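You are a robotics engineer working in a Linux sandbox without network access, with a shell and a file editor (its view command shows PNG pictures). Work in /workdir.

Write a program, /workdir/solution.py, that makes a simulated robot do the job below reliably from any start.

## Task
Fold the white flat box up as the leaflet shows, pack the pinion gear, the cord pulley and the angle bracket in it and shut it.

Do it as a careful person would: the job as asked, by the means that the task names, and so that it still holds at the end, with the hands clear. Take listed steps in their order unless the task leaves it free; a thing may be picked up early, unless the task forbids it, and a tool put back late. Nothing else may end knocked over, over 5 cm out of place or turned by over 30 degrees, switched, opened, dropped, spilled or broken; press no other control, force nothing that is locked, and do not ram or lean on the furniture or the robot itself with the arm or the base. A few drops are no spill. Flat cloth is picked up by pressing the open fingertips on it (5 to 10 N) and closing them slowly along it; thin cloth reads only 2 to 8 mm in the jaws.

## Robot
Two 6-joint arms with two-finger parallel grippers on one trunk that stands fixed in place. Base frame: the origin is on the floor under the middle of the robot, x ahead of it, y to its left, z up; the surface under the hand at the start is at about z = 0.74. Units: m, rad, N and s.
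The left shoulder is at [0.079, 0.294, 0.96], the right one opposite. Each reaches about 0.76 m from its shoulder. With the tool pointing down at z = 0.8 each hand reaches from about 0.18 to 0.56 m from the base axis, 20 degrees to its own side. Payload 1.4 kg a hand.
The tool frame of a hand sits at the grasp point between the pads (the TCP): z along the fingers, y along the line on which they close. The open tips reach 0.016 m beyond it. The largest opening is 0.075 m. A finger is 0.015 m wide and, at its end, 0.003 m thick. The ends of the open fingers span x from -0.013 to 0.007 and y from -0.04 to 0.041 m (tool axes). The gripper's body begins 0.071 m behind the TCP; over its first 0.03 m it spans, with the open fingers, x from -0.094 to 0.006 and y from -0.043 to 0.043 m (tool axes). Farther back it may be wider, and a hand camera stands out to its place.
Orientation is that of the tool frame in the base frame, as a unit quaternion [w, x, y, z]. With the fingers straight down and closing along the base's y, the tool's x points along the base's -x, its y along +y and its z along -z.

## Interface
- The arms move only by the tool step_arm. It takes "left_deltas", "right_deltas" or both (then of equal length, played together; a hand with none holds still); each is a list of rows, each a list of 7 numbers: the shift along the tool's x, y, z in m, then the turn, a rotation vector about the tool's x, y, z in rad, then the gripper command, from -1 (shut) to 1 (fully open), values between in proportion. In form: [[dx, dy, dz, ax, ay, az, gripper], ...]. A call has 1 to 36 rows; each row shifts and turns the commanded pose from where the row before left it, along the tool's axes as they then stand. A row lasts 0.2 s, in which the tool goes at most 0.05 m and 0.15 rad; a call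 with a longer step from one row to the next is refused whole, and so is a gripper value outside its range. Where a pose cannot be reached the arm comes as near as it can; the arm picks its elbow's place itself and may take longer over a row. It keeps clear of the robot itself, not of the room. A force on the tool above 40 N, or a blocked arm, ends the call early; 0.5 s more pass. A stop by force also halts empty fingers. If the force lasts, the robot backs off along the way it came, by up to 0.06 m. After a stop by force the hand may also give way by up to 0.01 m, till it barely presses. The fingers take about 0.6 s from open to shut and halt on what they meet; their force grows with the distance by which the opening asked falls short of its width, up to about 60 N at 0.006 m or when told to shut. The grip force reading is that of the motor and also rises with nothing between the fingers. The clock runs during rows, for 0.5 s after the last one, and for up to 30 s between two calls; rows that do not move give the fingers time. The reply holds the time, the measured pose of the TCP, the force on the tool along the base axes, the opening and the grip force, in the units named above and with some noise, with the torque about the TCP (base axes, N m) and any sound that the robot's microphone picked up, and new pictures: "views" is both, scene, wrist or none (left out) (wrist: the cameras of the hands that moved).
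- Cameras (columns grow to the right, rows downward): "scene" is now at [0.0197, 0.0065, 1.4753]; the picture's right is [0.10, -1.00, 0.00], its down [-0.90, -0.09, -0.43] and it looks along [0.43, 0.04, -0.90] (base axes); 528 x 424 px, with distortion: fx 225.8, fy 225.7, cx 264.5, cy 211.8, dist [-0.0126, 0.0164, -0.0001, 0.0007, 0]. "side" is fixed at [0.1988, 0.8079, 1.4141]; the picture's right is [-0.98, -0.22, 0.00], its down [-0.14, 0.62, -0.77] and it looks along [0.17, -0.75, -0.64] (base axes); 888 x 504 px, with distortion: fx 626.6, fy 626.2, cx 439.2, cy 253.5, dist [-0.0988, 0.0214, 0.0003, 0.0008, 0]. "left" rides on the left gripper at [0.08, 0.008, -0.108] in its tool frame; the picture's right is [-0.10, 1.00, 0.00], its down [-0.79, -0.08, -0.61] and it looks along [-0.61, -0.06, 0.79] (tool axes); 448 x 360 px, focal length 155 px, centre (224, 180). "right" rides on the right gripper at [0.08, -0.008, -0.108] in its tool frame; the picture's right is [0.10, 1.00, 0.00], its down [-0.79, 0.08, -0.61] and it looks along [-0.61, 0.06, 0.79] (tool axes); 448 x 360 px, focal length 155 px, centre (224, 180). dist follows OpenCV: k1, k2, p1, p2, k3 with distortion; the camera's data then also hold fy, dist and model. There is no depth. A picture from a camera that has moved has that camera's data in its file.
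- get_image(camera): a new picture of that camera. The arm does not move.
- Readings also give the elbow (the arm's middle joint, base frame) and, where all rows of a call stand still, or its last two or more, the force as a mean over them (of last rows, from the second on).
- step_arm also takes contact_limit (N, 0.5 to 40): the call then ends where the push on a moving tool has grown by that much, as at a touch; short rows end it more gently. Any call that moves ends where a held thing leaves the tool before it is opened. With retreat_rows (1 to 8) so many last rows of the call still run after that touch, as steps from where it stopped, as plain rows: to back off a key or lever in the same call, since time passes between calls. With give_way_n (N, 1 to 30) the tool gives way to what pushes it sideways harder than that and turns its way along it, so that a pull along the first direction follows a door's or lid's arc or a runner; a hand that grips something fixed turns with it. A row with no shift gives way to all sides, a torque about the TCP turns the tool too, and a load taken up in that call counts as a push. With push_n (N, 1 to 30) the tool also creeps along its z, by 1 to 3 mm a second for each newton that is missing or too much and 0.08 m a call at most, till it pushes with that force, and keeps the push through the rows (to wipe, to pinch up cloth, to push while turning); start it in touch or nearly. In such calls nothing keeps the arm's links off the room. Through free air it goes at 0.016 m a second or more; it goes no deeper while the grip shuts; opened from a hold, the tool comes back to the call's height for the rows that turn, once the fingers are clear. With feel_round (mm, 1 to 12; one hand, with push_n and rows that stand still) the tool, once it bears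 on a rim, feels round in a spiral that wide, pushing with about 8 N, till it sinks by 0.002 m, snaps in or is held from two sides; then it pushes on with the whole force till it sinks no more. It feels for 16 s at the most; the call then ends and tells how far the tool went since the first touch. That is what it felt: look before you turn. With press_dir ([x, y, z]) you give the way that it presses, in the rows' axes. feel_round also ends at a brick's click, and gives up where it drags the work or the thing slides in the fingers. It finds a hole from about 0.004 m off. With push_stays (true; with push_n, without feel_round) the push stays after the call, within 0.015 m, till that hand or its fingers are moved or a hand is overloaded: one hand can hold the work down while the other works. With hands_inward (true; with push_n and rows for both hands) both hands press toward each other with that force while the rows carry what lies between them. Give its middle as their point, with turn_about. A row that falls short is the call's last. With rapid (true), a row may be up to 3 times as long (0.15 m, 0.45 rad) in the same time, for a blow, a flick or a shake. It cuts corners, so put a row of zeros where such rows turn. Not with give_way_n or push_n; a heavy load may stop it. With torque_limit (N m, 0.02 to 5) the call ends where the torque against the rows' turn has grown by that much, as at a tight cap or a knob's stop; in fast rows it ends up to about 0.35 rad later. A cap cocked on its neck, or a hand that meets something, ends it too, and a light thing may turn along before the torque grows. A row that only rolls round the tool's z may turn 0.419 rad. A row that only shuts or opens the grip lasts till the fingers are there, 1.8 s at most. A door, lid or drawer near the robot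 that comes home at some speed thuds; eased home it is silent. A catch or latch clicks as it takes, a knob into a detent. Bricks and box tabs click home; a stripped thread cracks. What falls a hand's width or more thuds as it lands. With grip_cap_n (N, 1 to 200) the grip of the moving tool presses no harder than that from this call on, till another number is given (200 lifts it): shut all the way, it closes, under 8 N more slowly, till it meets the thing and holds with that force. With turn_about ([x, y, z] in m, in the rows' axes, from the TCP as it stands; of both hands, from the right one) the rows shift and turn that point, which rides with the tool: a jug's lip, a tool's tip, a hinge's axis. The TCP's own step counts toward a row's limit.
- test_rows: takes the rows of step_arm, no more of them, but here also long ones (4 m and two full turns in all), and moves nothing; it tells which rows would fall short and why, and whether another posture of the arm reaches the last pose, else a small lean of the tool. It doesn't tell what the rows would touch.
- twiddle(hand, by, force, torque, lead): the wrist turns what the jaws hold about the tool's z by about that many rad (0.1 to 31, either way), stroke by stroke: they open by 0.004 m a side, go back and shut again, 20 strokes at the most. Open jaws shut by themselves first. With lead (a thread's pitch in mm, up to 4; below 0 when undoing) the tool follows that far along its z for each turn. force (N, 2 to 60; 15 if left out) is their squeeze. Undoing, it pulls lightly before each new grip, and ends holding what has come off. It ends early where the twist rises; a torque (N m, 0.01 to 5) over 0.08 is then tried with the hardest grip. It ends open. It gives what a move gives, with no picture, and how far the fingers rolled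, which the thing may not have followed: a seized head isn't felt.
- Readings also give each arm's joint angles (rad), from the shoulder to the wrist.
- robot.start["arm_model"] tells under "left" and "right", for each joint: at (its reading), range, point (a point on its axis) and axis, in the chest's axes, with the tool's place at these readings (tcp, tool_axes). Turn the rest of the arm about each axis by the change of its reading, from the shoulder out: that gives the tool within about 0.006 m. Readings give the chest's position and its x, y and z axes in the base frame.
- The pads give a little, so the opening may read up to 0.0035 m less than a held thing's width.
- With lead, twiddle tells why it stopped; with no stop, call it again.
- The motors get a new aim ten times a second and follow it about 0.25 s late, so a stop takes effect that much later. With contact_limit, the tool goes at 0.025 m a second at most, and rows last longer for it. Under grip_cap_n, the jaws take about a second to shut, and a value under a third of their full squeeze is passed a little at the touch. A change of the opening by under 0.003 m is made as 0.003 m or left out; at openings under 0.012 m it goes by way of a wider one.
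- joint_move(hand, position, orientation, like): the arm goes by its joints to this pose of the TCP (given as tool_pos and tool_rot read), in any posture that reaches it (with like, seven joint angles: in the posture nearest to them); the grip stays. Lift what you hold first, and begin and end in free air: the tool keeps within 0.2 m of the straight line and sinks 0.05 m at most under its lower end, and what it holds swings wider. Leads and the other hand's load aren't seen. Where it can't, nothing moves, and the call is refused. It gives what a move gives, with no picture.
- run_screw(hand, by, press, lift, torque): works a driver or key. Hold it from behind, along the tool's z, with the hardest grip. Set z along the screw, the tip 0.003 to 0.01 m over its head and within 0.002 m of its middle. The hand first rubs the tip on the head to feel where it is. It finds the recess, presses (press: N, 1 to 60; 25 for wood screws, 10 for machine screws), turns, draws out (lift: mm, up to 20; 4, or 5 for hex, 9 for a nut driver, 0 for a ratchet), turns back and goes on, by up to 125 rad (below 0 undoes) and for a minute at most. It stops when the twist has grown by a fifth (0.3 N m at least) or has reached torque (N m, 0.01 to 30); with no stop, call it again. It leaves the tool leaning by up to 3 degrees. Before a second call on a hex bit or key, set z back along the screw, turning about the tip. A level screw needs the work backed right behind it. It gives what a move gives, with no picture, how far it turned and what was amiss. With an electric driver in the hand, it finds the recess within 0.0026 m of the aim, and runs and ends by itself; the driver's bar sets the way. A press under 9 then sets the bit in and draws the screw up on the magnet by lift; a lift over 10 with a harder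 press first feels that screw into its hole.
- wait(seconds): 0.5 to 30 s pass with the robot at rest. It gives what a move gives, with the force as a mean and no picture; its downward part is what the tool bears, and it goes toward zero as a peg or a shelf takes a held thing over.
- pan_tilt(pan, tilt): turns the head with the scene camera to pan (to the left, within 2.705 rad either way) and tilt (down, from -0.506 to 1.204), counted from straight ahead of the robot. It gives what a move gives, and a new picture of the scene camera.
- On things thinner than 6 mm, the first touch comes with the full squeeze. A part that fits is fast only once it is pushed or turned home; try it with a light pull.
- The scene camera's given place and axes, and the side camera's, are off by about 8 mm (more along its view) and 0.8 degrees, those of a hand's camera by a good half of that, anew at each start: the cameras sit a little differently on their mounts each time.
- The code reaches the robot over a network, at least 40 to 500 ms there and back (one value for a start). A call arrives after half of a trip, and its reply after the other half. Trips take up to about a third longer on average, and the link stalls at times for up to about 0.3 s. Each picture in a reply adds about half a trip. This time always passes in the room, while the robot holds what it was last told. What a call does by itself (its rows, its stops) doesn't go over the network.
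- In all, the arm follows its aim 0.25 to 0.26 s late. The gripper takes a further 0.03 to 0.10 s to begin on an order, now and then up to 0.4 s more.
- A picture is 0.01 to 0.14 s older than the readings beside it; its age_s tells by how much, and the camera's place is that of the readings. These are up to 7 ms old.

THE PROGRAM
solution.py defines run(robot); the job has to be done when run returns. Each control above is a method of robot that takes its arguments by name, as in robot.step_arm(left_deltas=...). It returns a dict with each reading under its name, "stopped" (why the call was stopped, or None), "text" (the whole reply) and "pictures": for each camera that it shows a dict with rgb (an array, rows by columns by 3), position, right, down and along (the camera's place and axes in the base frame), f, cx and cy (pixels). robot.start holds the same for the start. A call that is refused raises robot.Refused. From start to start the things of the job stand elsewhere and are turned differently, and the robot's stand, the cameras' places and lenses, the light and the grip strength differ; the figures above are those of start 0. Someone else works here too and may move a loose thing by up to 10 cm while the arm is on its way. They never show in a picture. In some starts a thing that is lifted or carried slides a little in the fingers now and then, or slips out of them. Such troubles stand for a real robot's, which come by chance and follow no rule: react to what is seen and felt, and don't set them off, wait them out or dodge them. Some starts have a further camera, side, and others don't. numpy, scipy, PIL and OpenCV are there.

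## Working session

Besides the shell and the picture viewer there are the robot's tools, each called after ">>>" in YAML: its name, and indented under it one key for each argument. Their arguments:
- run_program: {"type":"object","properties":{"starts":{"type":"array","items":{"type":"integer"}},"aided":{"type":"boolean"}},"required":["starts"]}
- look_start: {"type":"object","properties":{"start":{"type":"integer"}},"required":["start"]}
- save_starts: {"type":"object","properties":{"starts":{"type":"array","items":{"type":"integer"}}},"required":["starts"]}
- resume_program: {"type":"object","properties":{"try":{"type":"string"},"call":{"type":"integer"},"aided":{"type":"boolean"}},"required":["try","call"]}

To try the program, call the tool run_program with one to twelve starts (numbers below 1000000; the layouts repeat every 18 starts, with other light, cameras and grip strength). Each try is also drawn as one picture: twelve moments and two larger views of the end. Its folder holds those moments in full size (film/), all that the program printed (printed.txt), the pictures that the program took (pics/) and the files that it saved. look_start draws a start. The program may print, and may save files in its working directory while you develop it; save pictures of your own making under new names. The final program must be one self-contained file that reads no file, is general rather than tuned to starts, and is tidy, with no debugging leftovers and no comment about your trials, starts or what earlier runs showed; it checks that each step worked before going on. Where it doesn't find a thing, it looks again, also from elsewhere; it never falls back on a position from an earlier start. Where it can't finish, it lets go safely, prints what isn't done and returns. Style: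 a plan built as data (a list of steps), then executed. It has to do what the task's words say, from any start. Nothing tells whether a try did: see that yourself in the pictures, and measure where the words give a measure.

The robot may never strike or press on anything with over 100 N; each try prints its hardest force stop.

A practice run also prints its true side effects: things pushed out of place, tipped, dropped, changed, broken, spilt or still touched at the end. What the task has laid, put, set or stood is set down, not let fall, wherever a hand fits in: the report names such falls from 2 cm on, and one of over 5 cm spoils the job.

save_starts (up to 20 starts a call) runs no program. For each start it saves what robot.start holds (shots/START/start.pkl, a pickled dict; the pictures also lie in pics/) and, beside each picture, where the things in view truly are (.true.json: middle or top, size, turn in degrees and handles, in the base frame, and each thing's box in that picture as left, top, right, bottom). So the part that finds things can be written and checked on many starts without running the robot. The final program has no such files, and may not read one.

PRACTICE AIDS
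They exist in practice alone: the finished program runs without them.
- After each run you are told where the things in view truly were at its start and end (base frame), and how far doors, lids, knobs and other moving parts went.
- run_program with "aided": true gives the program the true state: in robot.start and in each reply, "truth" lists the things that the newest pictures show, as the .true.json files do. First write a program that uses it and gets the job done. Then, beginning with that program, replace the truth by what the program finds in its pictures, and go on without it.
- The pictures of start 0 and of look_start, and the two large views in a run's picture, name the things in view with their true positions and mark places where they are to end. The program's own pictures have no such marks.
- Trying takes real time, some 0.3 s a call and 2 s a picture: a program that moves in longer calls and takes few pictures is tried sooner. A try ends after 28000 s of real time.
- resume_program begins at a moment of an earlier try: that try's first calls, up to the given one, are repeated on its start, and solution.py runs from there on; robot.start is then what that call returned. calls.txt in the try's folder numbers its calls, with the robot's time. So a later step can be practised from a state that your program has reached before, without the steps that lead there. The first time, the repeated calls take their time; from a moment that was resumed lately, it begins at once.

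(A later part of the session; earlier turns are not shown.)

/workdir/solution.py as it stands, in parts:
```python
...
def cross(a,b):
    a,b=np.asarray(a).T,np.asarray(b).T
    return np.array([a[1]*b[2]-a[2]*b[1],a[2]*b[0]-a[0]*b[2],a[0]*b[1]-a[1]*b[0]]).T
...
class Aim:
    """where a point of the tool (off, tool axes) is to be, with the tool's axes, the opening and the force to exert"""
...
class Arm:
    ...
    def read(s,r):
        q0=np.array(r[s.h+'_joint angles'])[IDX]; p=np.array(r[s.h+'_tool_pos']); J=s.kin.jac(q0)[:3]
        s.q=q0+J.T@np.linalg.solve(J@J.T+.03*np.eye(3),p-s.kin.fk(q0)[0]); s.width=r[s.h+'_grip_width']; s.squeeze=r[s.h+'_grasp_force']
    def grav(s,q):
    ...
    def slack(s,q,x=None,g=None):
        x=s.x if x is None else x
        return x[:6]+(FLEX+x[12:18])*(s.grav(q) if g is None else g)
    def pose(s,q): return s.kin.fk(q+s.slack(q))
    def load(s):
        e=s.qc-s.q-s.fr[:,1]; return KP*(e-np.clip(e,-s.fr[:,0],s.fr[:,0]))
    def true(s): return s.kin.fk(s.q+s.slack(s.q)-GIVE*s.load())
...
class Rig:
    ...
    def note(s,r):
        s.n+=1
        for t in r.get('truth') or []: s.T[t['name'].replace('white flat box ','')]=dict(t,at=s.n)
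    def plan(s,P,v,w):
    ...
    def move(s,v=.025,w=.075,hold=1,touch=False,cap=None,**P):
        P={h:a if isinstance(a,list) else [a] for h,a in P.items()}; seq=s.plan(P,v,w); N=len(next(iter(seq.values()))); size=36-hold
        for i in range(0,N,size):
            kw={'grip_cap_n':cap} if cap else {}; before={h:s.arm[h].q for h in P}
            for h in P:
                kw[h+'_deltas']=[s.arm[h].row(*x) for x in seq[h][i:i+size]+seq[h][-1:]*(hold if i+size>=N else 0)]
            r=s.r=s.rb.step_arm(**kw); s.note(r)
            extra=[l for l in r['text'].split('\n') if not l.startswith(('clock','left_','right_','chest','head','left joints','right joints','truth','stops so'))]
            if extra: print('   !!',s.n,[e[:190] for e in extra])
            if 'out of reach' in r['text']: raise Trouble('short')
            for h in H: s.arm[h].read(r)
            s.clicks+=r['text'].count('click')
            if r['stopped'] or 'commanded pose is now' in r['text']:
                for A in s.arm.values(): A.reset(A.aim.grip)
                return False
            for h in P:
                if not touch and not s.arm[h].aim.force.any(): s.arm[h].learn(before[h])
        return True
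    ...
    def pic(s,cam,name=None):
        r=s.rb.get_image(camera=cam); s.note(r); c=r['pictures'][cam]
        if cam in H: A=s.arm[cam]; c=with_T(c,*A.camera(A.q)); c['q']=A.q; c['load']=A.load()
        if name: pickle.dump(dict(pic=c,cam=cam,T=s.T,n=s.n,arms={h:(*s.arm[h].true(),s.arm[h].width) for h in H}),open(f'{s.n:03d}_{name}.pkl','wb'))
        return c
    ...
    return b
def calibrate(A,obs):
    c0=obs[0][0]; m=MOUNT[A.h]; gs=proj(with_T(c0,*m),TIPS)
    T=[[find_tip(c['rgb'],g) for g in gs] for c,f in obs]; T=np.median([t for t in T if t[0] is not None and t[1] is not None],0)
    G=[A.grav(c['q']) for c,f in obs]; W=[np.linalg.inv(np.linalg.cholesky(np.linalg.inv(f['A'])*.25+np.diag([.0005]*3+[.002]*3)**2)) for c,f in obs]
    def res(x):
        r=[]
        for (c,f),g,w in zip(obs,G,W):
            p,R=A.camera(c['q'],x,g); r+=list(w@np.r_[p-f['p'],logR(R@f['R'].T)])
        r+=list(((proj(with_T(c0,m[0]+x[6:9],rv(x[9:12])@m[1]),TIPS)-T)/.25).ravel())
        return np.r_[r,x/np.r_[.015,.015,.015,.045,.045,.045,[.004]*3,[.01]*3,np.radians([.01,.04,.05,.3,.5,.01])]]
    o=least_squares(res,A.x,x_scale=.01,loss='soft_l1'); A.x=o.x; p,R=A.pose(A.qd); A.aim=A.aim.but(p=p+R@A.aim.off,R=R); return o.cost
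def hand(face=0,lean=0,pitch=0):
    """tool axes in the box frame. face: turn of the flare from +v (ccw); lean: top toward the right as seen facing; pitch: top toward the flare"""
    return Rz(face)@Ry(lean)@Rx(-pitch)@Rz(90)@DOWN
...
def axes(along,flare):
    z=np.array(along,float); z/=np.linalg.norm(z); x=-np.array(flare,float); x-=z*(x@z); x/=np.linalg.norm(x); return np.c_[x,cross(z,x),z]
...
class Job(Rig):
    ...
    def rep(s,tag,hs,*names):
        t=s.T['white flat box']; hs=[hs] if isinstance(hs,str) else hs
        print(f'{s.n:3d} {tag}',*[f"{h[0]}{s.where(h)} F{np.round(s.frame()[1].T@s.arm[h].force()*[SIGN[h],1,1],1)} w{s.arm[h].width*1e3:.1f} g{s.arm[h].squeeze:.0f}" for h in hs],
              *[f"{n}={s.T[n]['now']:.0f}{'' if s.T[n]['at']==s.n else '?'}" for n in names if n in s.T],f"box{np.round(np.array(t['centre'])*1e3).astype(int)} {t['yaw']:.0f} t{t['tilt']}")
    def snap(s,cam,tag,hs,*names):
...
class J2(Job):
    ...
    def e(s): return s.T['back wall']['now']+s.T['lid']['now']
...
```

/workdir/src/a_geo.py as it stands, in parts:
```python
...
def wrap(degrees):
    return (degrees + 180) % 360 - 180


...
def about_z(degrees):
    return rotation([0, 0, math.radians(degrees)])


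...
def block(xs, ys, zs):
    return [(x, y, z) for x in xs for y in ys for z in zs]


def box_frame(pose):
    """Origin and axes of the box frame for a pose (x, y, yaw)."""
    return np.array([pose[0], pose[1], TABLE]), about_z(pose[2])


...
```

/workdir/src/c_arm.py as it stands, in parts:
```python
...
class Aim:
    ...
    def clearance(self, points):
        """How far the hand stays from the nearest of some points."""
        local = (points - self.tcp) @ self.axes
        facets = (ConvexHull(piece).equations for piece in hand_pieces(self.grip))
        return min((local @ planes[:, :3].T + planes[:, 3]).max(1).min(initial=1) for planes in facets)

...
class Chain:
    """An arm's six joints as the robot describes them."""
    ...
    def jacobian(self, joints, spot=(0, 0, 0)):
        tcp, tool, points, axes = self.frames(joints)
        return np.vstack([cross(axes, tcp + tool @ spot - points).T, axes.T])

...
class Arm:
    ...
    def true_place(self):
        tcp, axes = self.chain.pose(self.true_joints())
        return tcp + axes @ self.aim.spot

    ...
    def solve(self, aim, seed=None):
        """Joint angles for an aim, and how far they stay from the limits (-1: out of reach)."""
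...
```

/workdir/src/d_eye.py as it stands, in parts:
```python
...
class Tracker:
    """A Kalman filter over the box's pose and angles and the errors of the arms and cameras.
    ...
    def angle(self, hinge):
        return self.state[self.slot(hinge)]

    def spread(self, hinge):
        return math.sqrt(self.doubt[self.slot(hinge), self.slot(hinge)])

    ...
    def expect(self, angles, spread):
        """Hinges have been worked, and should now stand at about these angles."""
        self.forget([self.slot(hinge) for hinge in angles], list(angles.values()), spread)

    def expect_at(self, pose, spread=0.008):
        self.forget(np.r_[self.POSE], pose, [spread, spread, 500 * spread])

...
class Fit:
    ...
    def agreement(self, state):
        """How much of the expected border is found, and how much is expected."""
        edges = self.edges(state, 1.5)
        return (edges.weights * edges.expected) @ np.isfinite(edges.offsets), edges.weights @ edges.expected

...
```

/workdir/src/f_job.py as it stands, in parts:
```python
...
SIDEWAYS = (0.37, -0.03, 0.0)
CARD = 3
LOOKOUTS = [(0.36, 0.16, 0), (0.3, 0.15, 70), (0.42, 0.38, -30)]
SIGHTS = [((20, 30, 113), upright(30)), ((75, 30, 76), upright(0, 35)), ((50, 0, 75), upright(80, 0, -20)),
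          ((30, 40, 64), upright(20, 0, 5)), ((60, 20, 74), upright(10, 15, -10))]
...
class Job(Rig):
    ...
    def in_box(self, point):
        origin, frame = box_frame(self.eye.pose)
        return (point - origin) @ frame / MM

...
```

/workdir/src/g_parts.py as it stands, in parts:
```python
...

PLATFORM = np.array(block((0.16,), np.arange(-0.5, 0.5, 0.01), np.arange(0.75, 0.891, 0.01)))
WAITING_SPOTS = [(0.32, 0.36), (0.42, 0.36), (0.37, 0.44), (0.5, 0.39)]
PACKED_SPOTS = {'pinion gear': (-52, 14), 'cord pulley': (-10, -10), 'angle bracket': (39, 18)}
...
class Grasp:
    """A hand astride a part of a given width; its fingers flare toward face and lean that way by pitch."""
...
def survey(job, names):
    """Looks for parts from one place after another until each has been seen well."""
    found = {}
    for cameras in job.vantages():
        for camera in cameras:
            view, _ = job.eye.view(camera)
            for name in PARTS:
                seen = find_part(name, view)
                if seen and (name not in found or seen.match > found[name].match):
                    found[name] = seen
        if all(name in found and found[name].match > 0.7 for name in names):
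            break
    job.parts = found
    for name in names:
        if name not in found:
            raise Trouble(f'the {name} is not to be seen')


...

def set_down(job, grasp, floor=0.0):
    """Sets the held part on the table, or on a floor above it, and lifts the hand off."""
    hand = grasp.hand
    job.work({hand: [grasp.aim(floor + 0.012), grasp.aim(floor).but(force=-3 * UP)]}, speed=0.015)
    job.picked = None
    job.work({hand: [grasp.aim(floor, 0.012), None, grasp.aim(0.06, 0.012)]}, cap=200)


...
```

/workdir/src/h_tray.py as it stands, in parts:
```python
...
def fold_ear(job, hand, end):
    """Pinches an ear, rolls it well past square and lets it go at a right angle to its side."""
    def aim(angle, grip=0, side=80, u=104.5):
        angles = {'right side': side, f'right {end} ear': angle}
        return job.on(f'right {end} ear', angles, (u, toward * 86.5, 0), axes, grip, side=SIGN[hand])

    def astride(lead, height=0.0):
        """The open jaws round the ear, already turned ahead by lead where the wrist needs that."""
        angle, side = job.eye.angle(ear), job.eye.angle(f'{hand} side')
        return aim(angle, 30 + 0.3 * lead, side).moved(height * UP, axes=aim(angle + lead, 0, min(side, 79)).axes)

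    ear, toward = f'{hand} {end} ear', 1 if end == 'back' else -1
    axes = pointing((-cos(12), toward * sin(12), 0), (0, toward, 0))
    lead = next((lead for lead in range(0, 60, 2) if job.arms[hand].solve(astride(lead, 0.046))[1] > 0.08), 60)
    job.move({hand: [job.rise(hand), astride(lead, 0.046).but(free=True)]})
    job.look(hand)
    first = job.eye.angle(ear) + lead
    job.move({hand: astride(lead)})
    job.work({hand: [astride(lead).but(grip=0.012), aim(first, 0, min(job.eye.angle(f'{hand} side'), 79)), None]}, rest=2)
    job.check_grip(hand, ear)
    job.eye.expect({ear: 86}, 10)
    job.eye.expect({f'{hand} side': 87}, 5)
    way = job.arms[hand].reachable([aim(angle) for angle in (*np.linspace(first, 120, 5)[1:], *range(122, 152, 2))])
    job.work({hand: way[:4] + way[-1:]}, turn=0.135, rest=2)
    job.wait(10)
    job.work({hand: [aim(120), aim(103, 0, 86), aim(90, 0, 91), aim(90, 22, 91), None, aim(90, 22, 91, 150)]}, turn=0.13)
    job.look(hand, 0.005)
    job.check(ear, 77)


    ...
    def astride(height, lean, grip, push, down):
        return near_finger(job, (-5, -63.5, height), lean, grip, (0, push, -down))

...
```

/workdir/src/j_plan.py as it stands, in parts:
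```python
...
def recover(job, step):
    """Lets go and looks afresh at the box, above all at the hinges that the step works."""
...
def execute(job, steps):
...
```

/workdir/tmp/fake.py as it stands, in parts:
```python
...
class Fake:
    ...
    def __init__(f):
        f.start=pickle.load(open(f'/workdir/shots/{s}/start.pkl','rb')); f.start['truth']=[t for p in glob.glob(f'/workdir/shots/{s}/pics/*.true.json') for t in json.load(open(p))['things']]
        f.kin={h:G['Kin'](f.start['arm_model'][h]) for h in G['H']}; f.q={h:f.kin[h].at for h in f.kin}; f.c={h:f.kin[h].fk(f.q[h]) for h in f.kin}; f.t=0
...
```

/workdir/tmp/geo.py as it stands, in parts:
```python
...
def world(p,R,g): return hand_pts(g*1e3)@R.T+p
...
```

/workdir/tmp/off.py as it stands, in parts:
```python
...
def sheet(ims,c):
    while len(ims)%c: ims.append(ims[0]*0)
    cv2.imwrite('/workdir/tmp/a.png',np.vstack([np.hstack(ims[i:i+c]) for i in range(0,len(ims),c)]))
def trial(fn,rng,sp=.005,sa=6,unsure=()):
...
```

```bash
cd /workdir; df -h . | tail -1; ls runs/060_start5/pics | head -5; cat > src/z_dev.py <<'E'


# ================================================================ development add-on
import sys, pickle, glob, os, time, traceback
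np.set_printoptions(precision=1, suppress=True, linewidth=250)
class D: n = 0; T = {}; shown = {}; clock = 0; job = None; f = None
def log(*a):
    D.f = D.f or open('log.txt', 'w'); D.f.write(' '.join(map(str, a)) + '\n'); D.f.flush()
def short(n): return ''.join(w[0] for w in n.split())
def ints(v): return '[' + ' '.join(str(int(round(x))) for x in v) + ']'
_call = Rig.call
def call(s, control, **k):
    r = _call(s, control, **k); D.n += 1; D.clock = r.get('clock', D.clock)
    for t in r.get('truth') or []: D.T[t['name'].replace('white flat box ', '')] = dict(t, at=D.n)
    extra = [l for l in r['text'].split('\n') if l and not l.startswith(('clock', 'left_', 'right_', 'chest', 'head', 'left joints', 'right joints', 'truth', 'stops so'))]
    if extra and control != 'get_image': log('   !!', D.n, [e[:150] for e in extra])
    return r
Rig.call = call
def force(a):
    J = a.chain.jacobian(a.joints, a.aim.spot)[:3]; w = 1 / (STIFFNESS * a.friction[:, 0])
    return np.linalg.lstsq(J.T * w[:, None], w * STIFFNESS * (a.sent - a.joints - a.friction[:, 1]), rcond=None)[0]
def truths():
    out = []
    for n, t in D.T.items():
        v = (f"{short(n)}={t['now']:.0f}" if n in HINGES else f"box{ints(np.array(t['centre'][:2]) * 1e3)}{t['yaw']:.0f}" + (f" t{t['tilt']}" if t['tilt'] else '') if n == 'white flat box'
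             else f"{n.split()[1]}{ints(np.array(t['centre']) * 1e3)}" if n in PARTS else None)
        key = np.array([t['now']] if n in HINGES else [*np.array(t['centre']) * 1e3, t.get('yaw', 0) * (n not in PARTS)])
        if v and abs(key - D.shown.get(n, 0)).max() >= 1.5: out.append(v); D.shown[n] = key
    return ' '.join(out)
def caller():
    f = sys._getframe(2)
    while f.f_code.co_name in ('work', 'move', 'look', 'glance', 'both'): f = f.f_back
    return f.f_code.co_name
_move = Rig.move
def move(s, ways, *a, **k):
    _move(s, ways, *a, **k); who = caller()
    if who in SPY and k.get('touch') and D.T: s.call('get_image', camera=SPY[who] or next(iter(ways)))
    B = box_frame(s.eye.pose)[1]
    if who not in ('away', 'calibrate'):
        log(f'{D.n:3d} {who}', *[f"{h[0]}{ints(s.in_box(a.true_place()))}" + (f"F{ints(force(a) @ B)}" if k.get('touch') else '') + f"w{a.width * 1e3:.1f}"
                                 for h, a in s.arms.items() if h in ways], truths())
Rig.move = move
def frozen(job):
    return dict(state=job.eye.state.copy(), doubt=job.eye.doubt.copy(), parts={n: tuple(p) for n, p in job.parts.items()}, clasped=job.clasped, clicks=job.clicks,
                picked=job.picked and dict(job.picked.__dict__), n=D.n, T=dict(D.T), clock=D.clock,
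                arms={h: copy.deepcopy({**a.__dict__, 'chain': a.chain.__dict__, 'aim': a.aim.__dict__}) for h, a in job.arms.items()})
def thawed(robot, d):
    job = Job.__new__(Job); job.robot = robot; job.arms = {}; job.clicks = d['clicks']; job.clasped = d['clasped']
    job.parts = {n: Sighting(*p) for n, p in d['parts'].items()}; job.picked = d['picked'] and Grasp(**d['picked'])
    for h, x in d['arms'].items():
        a = job.arms[h] = Arm.__new__(Arm); a.__dict__ = dict(x); a.chain = Chain.__new__(Chain); a.chain.__dict__ = x['chain']; a.aim = Aim(**x['aim'])
    job.eye = Tracker.__new__(Tracker); job.eye.rig = job; job.eye.state, job.eye.doubt = d['state'], d['doubt']; D.n, D.T, D.clock = d['n'], d['T'], d['clock']
    return job
_follow = Tracker.follow
def follow(s, name, view, picture, rough=False, needed=0.55):
    who = caller(); before = frozen(s.rig); unsure = [h for h in HINGES if s.spread(h) > 9]; p0 = s.pose; t0 = time.process_time()
    ok = _follow(s, name, view, picture, rough, needed)
    if who == 'locate' and not ok: return ok
    pickle.dump(dict(before, cam=name, rough=rough, picture={k: v for k, v in picture.items() if k != 'rgb'}), open(f'{D.n:03d}.look', 'wb'))
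    b = D.T.get('white flat box'); miss = ints((s.pose - [*b['centre'][:2], b['yaw']]) * [1e3, 1e3, 1]) if b else ints(s.pose * [1e3, 1e3, 1])
    hs = [f"{short(h)}~{s.angle(h):.0f}/{s.spread(h):.0f}" + (f"({D.T[h]['now']:.0f})" if h in D.T else '') for h in HINGES
          if h in unsure or (h in D.T and D.T[h]['at'] == D.n and abs(D.T[h]['now'] - s.angle(h)) > 5)]
    log(f'{D.n:3d}   see {name[0]} {"ok" if ok else "NO"} {s.agreement[0]:.0f}/{s.agreement[1]:.0f} d{ints((s.pose - p0) * [1e3, 1e3, 1])} e{miss}', *hs, truths())
    return ok
Tracker.follow = follow
_feel = Tracker.feel
def feel(s, hand, height):
    log('      dz', hand[0], round((TABLE + height - s.rig.arms[hand].true_place()[2]) * 1e3, 1)); return _feel(s, hand, height)
Tracker.feel = feel
_find = find_part
def find_part(name, view):
    seen = _find(name, view); t = D.T.get(name)
    if seen or sys._getframe(1).f_code.co_name != 'survey':
        log('      part', name.split()[1], seen and f"{ints([seen.x * 1e3, seen.y * 1e3, seen.yaw])} m{seen.match:.2f}", t and ints([t['centre'][0] * 1e3, t['centre'][1] * 1e3, t['yaw']]))
    return seen
_attempt = attempt
def attempt(job, step):
    i = [s.text for s in PLAN].index(step.text); pickle.dump(dict(frozen(job), step=i), open(f'm{i:02d}.state', 'wb')); log(f'== {i} {step.text} (call {D.n}, {D.clock:.0f} s)')
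    return _attempt(job, step)
_print = print
def print(*a): _print(f'[{D.n}]', *a); log('##', *a)
def run(robot):
    first = 0
    if robot.start['clock'] > 1:
        def far(d): return abs(d['clock'] - robot.start['clock']) * .01 + sum(norm(d['arms'][h]['joints'] - np.array(robot.start[f'{h}_joint angles'])[JOINTS]) for h in HANDS)
        d, fn = min(((pickle.load(open(fn, 'rb')), fn) for fn in glob.glob('/workdir/runs/*/m[0-9][0-9].state')), key=lambda x: (round(far(x[0]), 4), x[1], -x[0]['step']))
        job, first = thawed(robot, d), d['step']; log('resumed', fn, round(far(d), 3))
    else:
        job = Job(robot)
    execute(job, PLAN[first:STOP])
    if D.T: job.call('get_image', camera='scene')
    D.shown = {}; log('end', f'{D.clock:.0f} s', truths())
SPY = {}; STOP = None
E
cat > build.sh <<'E'
# sh build.sh            -> final program;  sh build.sh dev ['python lines'] -> with the add-on
cd /workdir; cat src/[a-j]_*.py > solution.py
if [ "$1" = dev ]; then cat src/z_dev.py >> solution.py; echo "$2" >> solution.py; fi
E
cat > tmp/dry.py <<'E'
# kinematic stand-in for the robot: checks reach and clearances and catches typos before a real try
import sys; sys.path.insert(0,'/workdir/tmp'); import geo
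import json,glob,pickle,numpy as np,os
exec(''.join(open(f).read() for f in sorted(glob.glob('/workdir/src/[a-j]_*.py'))))
def dry(s,last=None,quiet=False):
    T={t['name']:t for p in glob.glob(f'/workdir/shots/{s}/pics/*.true.json') for t in json.load(open(p))['things']}
    P={n:[*T[n]['centre'][:2],T[n]['yaw']] for n in PARTS}
    class Fake:
        class Refused(Exception): pass
        def __init__(f): f.start=pickle.load(open(f'/workdir/shots/{s}/start.pkl','rb')); f.t=0; f.n=0; f.pics=0
        def step_arm(f,**k):
            r=dict(f.start,text='heard: click, click',stopped=None); f.t+=.7+.2*max(len(k.get(h+'_deltas',[])) for h in HANDS); f.n+=1
            for h,a in job.arms.items():
                for row in k.get(h+'_deltas',[]): assert norm(row[:3])<=.05 and norm(row[3:6])<=.15,row
                if norm(a.command[0]-a.chain.pose(a.sent)[0])>.002: print('   command lags',h,where())
                r[h+'_joint angles']=np.insert(a.wanted,2,0); r[h+'_tool_pos']=a.chain.pose(a.wanted)[0]; r[h+'_grip_width']=job.picked.width if job.picked and job.picked.hand==h else a.aim.grip
            return r
        def wait(f,seconds): f.t+=seconds; return f.step_arm(left_deltas=[])
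    def where():
        f=sys._getframe(1)
        while f.f_code.co_name in ('path','move','work','play','call','step_arm','<dictcomp>'): f=f.f_back
        return f'{f.f_code.co_name}:{f.f_lineno}'
    fk=Fake(); job=Job(fk); eye=job.eye
    def view(n): fk.pics+=1; return None,None
    def follow(*a,**k):
        for h in HINGES: eye.expect({h:eye.angle(h)},1)
        if eye.angle('lid')==69 and 0: pass
        return True
    def locate(*a): b=T['white flat box']; eye.expect_at([*b['centre'][:2],b['yaw']]); return True
    eye.view=view; eye.follow=follow; eye.locate=locate; eye.sight_fingertips=eye.feel=lambda *a:None
    def grip(h,n,least=1,most=4.5):
        if n in PARTS and not job.picked: job.arms[h].width=sys._getframe(1).f_locals['grasp'].width; job.last=(n,sys._getframe(1).f_locals['grasp'])
    job.check_grip=grip
    for a in job.arms.values(): a.learn_friction=lambda b:None
    G=globals(); G['find_part']=lambda n,v:Sighting(*P[n],.95)
    def put(j,g,floor=0.):
        n,g0=job.last; d=g.face-g0.face; o=about_z(d)[:2,:2]@[P[n][0]-g0.x,P[n][1]-g0.y]; P[n]=[g.x+o[0],g.y+o[1],wrap(P[n][2]+d)]
        print(f'   {n}: {g0.hand} face {g0.face:.0f} pitch {g0.pitch} w{g0.width*1e3:.0f} -> {g.x:.3f} {g.y:.3f} face {g.face:.0f}'); put0(j,g,floor)
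    G['set_down']=put
    def path(ways,v,w):
        rows=Rig.path(job,ways,v,w); m=[9]*5
        for _,row in rows:
            W=[]; C=[]
            for h,A in job.arms.items():
                q,a=row.get(h,(A.wanted,A.aim)); pose=lambda q:A.chain.pose(q+A.slack(q)); W.append(geo.world(*pose(q),a.grip))
                C.append(geo.world(*pose(q+A.chain.jacobian(q).T@np.r_[a.force,cross(a.axes@a.spot+a.lever,a.force)]/STIFFNESS),a.grip))
            m=np.minimum(m,[geo.gap(*W),min(map(geo.plat,W+C)),min(w[60:,2].min() for w in W)-.74,min(geo.gap(*C),geo.gap(C[0],W[1]),geo.gap(W[0],C[1])),min((.61+(w[:,2]-.74)*.577-w[:,0]).min() for w in W)])
        if m[0]<.035 or m[3]<.028 or m[1]<.022 or m[2]<.007 or m[4]<.012: print('   tight hands/platform/table/commanded/leaflet',np.round(m*1e3),where())
        return rows
    job.path=path
    for step in PLAN[:last]:
        try: step.skill(job,*step.arguments)
        except Trouble as e:
            import traceback; print(s,'TROUBLE',step.text,e,[f'{f.name}:{f.lineno}' for f in traceback.extract_tb(e.__traceback__)][1:5]); recover(job,step); return
        if not quiet: print(f'{step.text} {fk.t:.0f}s {fk.n} calls {fk.pics} pics')
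    print(s,'ok',round(fk.t))
put0=set_down
if sys.argv[1]=='all':
    for s in range(int(sys.argv[3]),18,2): dry(s,int(sys.argv[2]),True)
else: dry(int(sys.argv[1]))
E
time python3 tmp/dry.py 5
```

```text
/dev/vda        252G  2.6G   79G   4% /
283_left.json
283_left.png
285_scene.json
285_scene.png
288_right.json
find the flat box 2s 1 calls 1 pics
learn the arms' errors 24s 8 calls 8 pics
   pinion gear: left face -15 pitch 0 w39 -> 0.320 0.360 face 0
set the pinion gear aside 36s 14 calls 13 pics
   tight hands/platform/table/commanded/leaflet [427.  20.  87. 427. 367.] pick:1410
   tight hands/platform/table/commanded/leaflet [434.   0.  38. 434. 357.] pick:1421
   tight hands/platform/table/commanded/leaflet [433.   0.  55. 433. 258.] carry_over:1434
   cord pulley: right face 0 pitch 0 w37 -> 0.320 -0.360 face 0
set the cord pulley aside 50s 21 calls 15 pics
   angle bracket: right face 76 pitch 0 w28 -> 0.420 -0.360 face 0
set the angle bracket aside 64s 27 calls 17 pics
bring the box before the robot 75s 31 calls 19 pics
refine the arms' errors 94s 38 calls 26 pics
stand the right side up 138s 50 calls 31 pics
stand the left side up 181s 62 calls 36 pics
   tight hands/platform/table/commanded/leaflet [86. 19. 23. 86. 37.] fold_ear:1581
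   tight hands/platform/table/commanded/leaflet [223.  19.  23. 223.  37.] fold_ear:1584
   tight hands/platform/table/commanded/leaflet [210.  19.  23. 210.  37.] fold_ear:1585
turn the right ears in 241s 77 calls 41 pics
   tight hands/platform/table/commanded/leaflet [86. 19. 23. 86. 37.] fold_ear:1581
   tight hands/platform/table/commanded/leaflet [223.  19.  23. 223.  37.] fold_ear:1584
   tight hands/platform/table/commanded/leaflet [210.  19.  23. 210.  37.] fold_ear:1585
turn the left ears in 300s 92 calls 46 pics
crease the front 364s 116 calls 52 pics
roll the front over the ears 394s 131 calls 54 pics
press the tabs into their slots 406s 134 calls 56 pics
   pinion gear: left face 0 pitch 0 w39 -> 0.318 -0.016 face 0
pack the pinion gear 420s 140 calls 59 pics
   cord pulley: right face 0 pitch 0 w37 -> 0.360 -0.040 face 0
pack the cord pulley 436s 147 calls 62 pics
   angle bracket: right face 0 pitch 0 w28 -> 0.402 -0.012 face 0
pack the angle bracket 450s 153 calls 65 pics
raise the back 475s 163 calls 68 pics
fold the lid's right wing in 502s 170 calls 71 pics
fold the lid's left wing in 533s 177 calls 74 pics
fold the lid's flap in 549s 183 calls 77 pics
5 TROUBLE shut the lid the flap does not go in ['shut_lid:1951']
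real	0m11.426s
user	0m11.513s
sys	0m0.044s
```

```bash
cd /workdir; python3 - <<'E'
s=open('src/g_parts.py').read()
s=s.replace("PLATFORM = np.array(block((0.16,), np.arange(-0.5, 0.5, 0.01), np.arange(0.75, 0.891, 0.01)))\n","")
open('src/g_parts.py','w').write(s)
s=open('src/f_job.py').read()
s=s.replace("CARD = 3\n","CARD = 3\nPLATFORM = np.array(block((0.1, 0.13, 0.16), np.arange(-0.5, 0.5, 0.01), np.arange(0.77, 0.891, 0.015)))\n")
open('src/f_job.py','w').write(s)
s=open('src/h_tray.py').read()
s=s.replace("""    lead = next((lead for lead in range(0, 60, 2) if job.arms[hand].solve(astride(lead, 0.046))[1] > 0.08), 60)
""","""    lead = next((lead for lead in range(0, 60, 2) if job.arms[hand].solve(astride(lead, 0.046))[1] > 0.08
                 and astride(lead).clearance(PLATFORM) > 0.019), 60)
""")
open('src/h_tray.py','w').write(s)
s=open('tmp/dry.py').read()
s=s.replace("    job.check_grip=grip\n","    job.check_grip=grip\n    t0=tuck0\n    globals()['tuck_flap']=lambda *a:t0(*a) or True\n").replace("put0=set_down","put0=set_down; tuck0=tuck_flap")
open('tmp/dry.py','w').write(s)
E
(python3 tmp/dry.py all 22 0 > tmp/o1.txt 2>&1 & python3 tmp/dry.py all 22 1 > tmp/o2.txt 2>&1; wait); cat tmp/o1.txt tmp/o2.txt | grep -v "pitch 0 w.. -> 0\.\(3[0-9][0-9]\|40[0-9]\|41[0-9]\) -0.0" | uniq
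```

```text
0 TROUBLE learn the arms' errors the right hand cannot reach [0.39  0.05  0.853] ['calibrate:1210', 'move:590', 'path:43', 'path:568']
   pinion gear: left face 0 pitch 0 w39 -> 0.320 0.360 face 0
   cord pulley: right face 0 pitch 0 w37 -> 0.320 -0.360 face 0
   angle bracket: right face -15 pitch 0 w28 -> 0.420 -0.360 face 0
2 ok 607
   pinion gear: left face -60 pitch 0 w39 -> 0.320 0.360 face 0
   cord pulley: right face 15 pitch 0 w37 -> 0.320 -0.360 face 0
   angle bracket: right face 12 pitch 12 w28 -> 0.420 -0.360 face 0
4 ok 594
   pinion gear: left face -60 pitch 0 w39 -> 0.320 0.360 face 0
   cord pulley: right face 15 pitch 0 w37 -> 0.320 -0.360 face 0
6 TROUBLE set the angle bracket aside there is no way to take the angle bracket ['park:1457', 'pick:1407']
   pinion gear: left face -30 pitch 0 w39 -> 0.320 0.360 face 0
   cord pulley: right face 0 pitch 0 w37 -> 0.420 -0.360 face 0
8 ok 581
10 TROUBLE learn the arms' errors the left hand cannot reach [ 0.39  -0.05   0.853] ['calibrate:1210', 'move:590', 'path:43', 'path:568']
   pinion gear: left face -15 pitch 0 w39 -> 0.320 0.360 face 0
   cord pulley: right face 0 pitch 0 w37 -> 0.320 -0.360 face 0
   angle bracket: right face -14 pitch 24 w28 -> 0.420 -0.360 face 45
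12 ok 595
14 TROUBLE learn the arms' errors the left hand cannot reach [ 0.374 -0.05   0.853] ['calibrate:1210', 'move:590', 'path:43', 'path:568']
16 TROUBLE learn the arms' errors the right hand cannot reach [0.377 0.05  0.853] ['calibrate:1210', 'move:590', 'path:43', 'path:568']
   pinion gear: left face 0 pitch 0 w39 -> 0.320 0.360 face 0
   cord pulley: right face 15 pitch 0 w37 -> 0.320 -0.360 face 0
1 TROUBLE set the angle bracket aside there is no way to take the angle bracket ['park:1457', 'pick:1407']
   tight hands/platform/table/commanded/leaflet [324.  46.   4. 324. 263.] pick:1421
   pinion gear: left face -15 pitch 35 w39 -> 0.320 0.360 face 0
   tight hands/platform/table/commanded/leaflet [570. 141.   4. 570. 177.] set_down:1441
   tight hands/platform/table/commanded/leaflet [566. 141.   4. 566. 177.] set_down:1443
   cord pulley: right face 0 pitch 0 w37 -> 0.320 -0.360 face 0
   tight hands/platform/table/commanded/leaflet [398.  42.   4. 398. 268.] pick:1421
   angle bracket: right face 15 pitch 35 w28 -> 0.420 -0.360 face 90
   tight hands/platform/table/commanded/leaflet [423. 141.   4. 423. 157.] set_down:1441
   tight hands/platform/table/commanded/leaflet [419. 141.   4. 419. 149.] set_down:1443
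3 ok 598
   pinion gear: left face -15 pitch 0 w39 -> 0.320 0.360 face 0
5 TROUBLE set the cord pulley aside there is no way to take the cord pulley ['park:1457', 'pick:1407']
   pinion gear: left face -60 pitch 0 w39 -> 0.320 0.360 face 0
   cord pulley: right face 0 pitch 0 w37 -> 0.320 -0.360 face 0
   angle bracket: right face 61 pitch 0 w28 -> 0.420 -0.360 face 0
7 ok 595
   pinion gear: left face -15 pitch 0 w39 -> 0.320 0.360 face 0
   cord pulley: right face 0 pitch 0 w37 -> 0.420 -0.360 face 0
9 ok 581
11 TROUBLE learn the arms' errors the right hand cannot reach [0.39  0.05  0.853] ['calibrate:1210', 'move:590', 'path:43', 'path:568']
13 TROUBLE learn the arms' errors the right hand cannot reach [0.39  0.05  0.853] ['calibrate:1210', 'move:590', 'path:43', 'path:568']
   pinion gear: left face -15 pitch 0 w39 -> 0.320 0.360 face 0
   cord pulley: right face 0 pitch 0 w37 -> 0.320 -0.360 face 0
   angle bracket: right face -3 pitch 0 w28 -> 0.420 -0.360 face 0
15 ok 593
17 TROUBLE learn the arms' errors the left hand cannot reach [ 0.39  -0.05   0.853] ['calibrate:1210', 'move:590', 'path:43', 'path:568']
```

```bash
cd /workdir; ls; wc -l src/*; cat build.sh
```

```text
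build.sh
dev
mk.sh
pics
runs
shots
solution.py
src
start0
tmp
   134 src/a_geo.py
   128 src/b_box.py
   380 src/c_arm.py
   370 src/d_eye.py
    79 src/e_parts.py
   230 src/f_job.py
   187 src/g_parts.py
   248 src/h_tray.py
   209 src/i_lid.py
    82 src/j_plan.py
    93 src/z_dev.py
  2140 total
# sh build.sh            -> final program;  sh build.sh dev ['python lines'] -> with the add-on
cd /workdir; cat src/[a-j]_*.py > solution.py
if [ "$1" = dev ]; then cat src/z_dev.py >> solution.py; echo "$2" >> solution.py; fi
```

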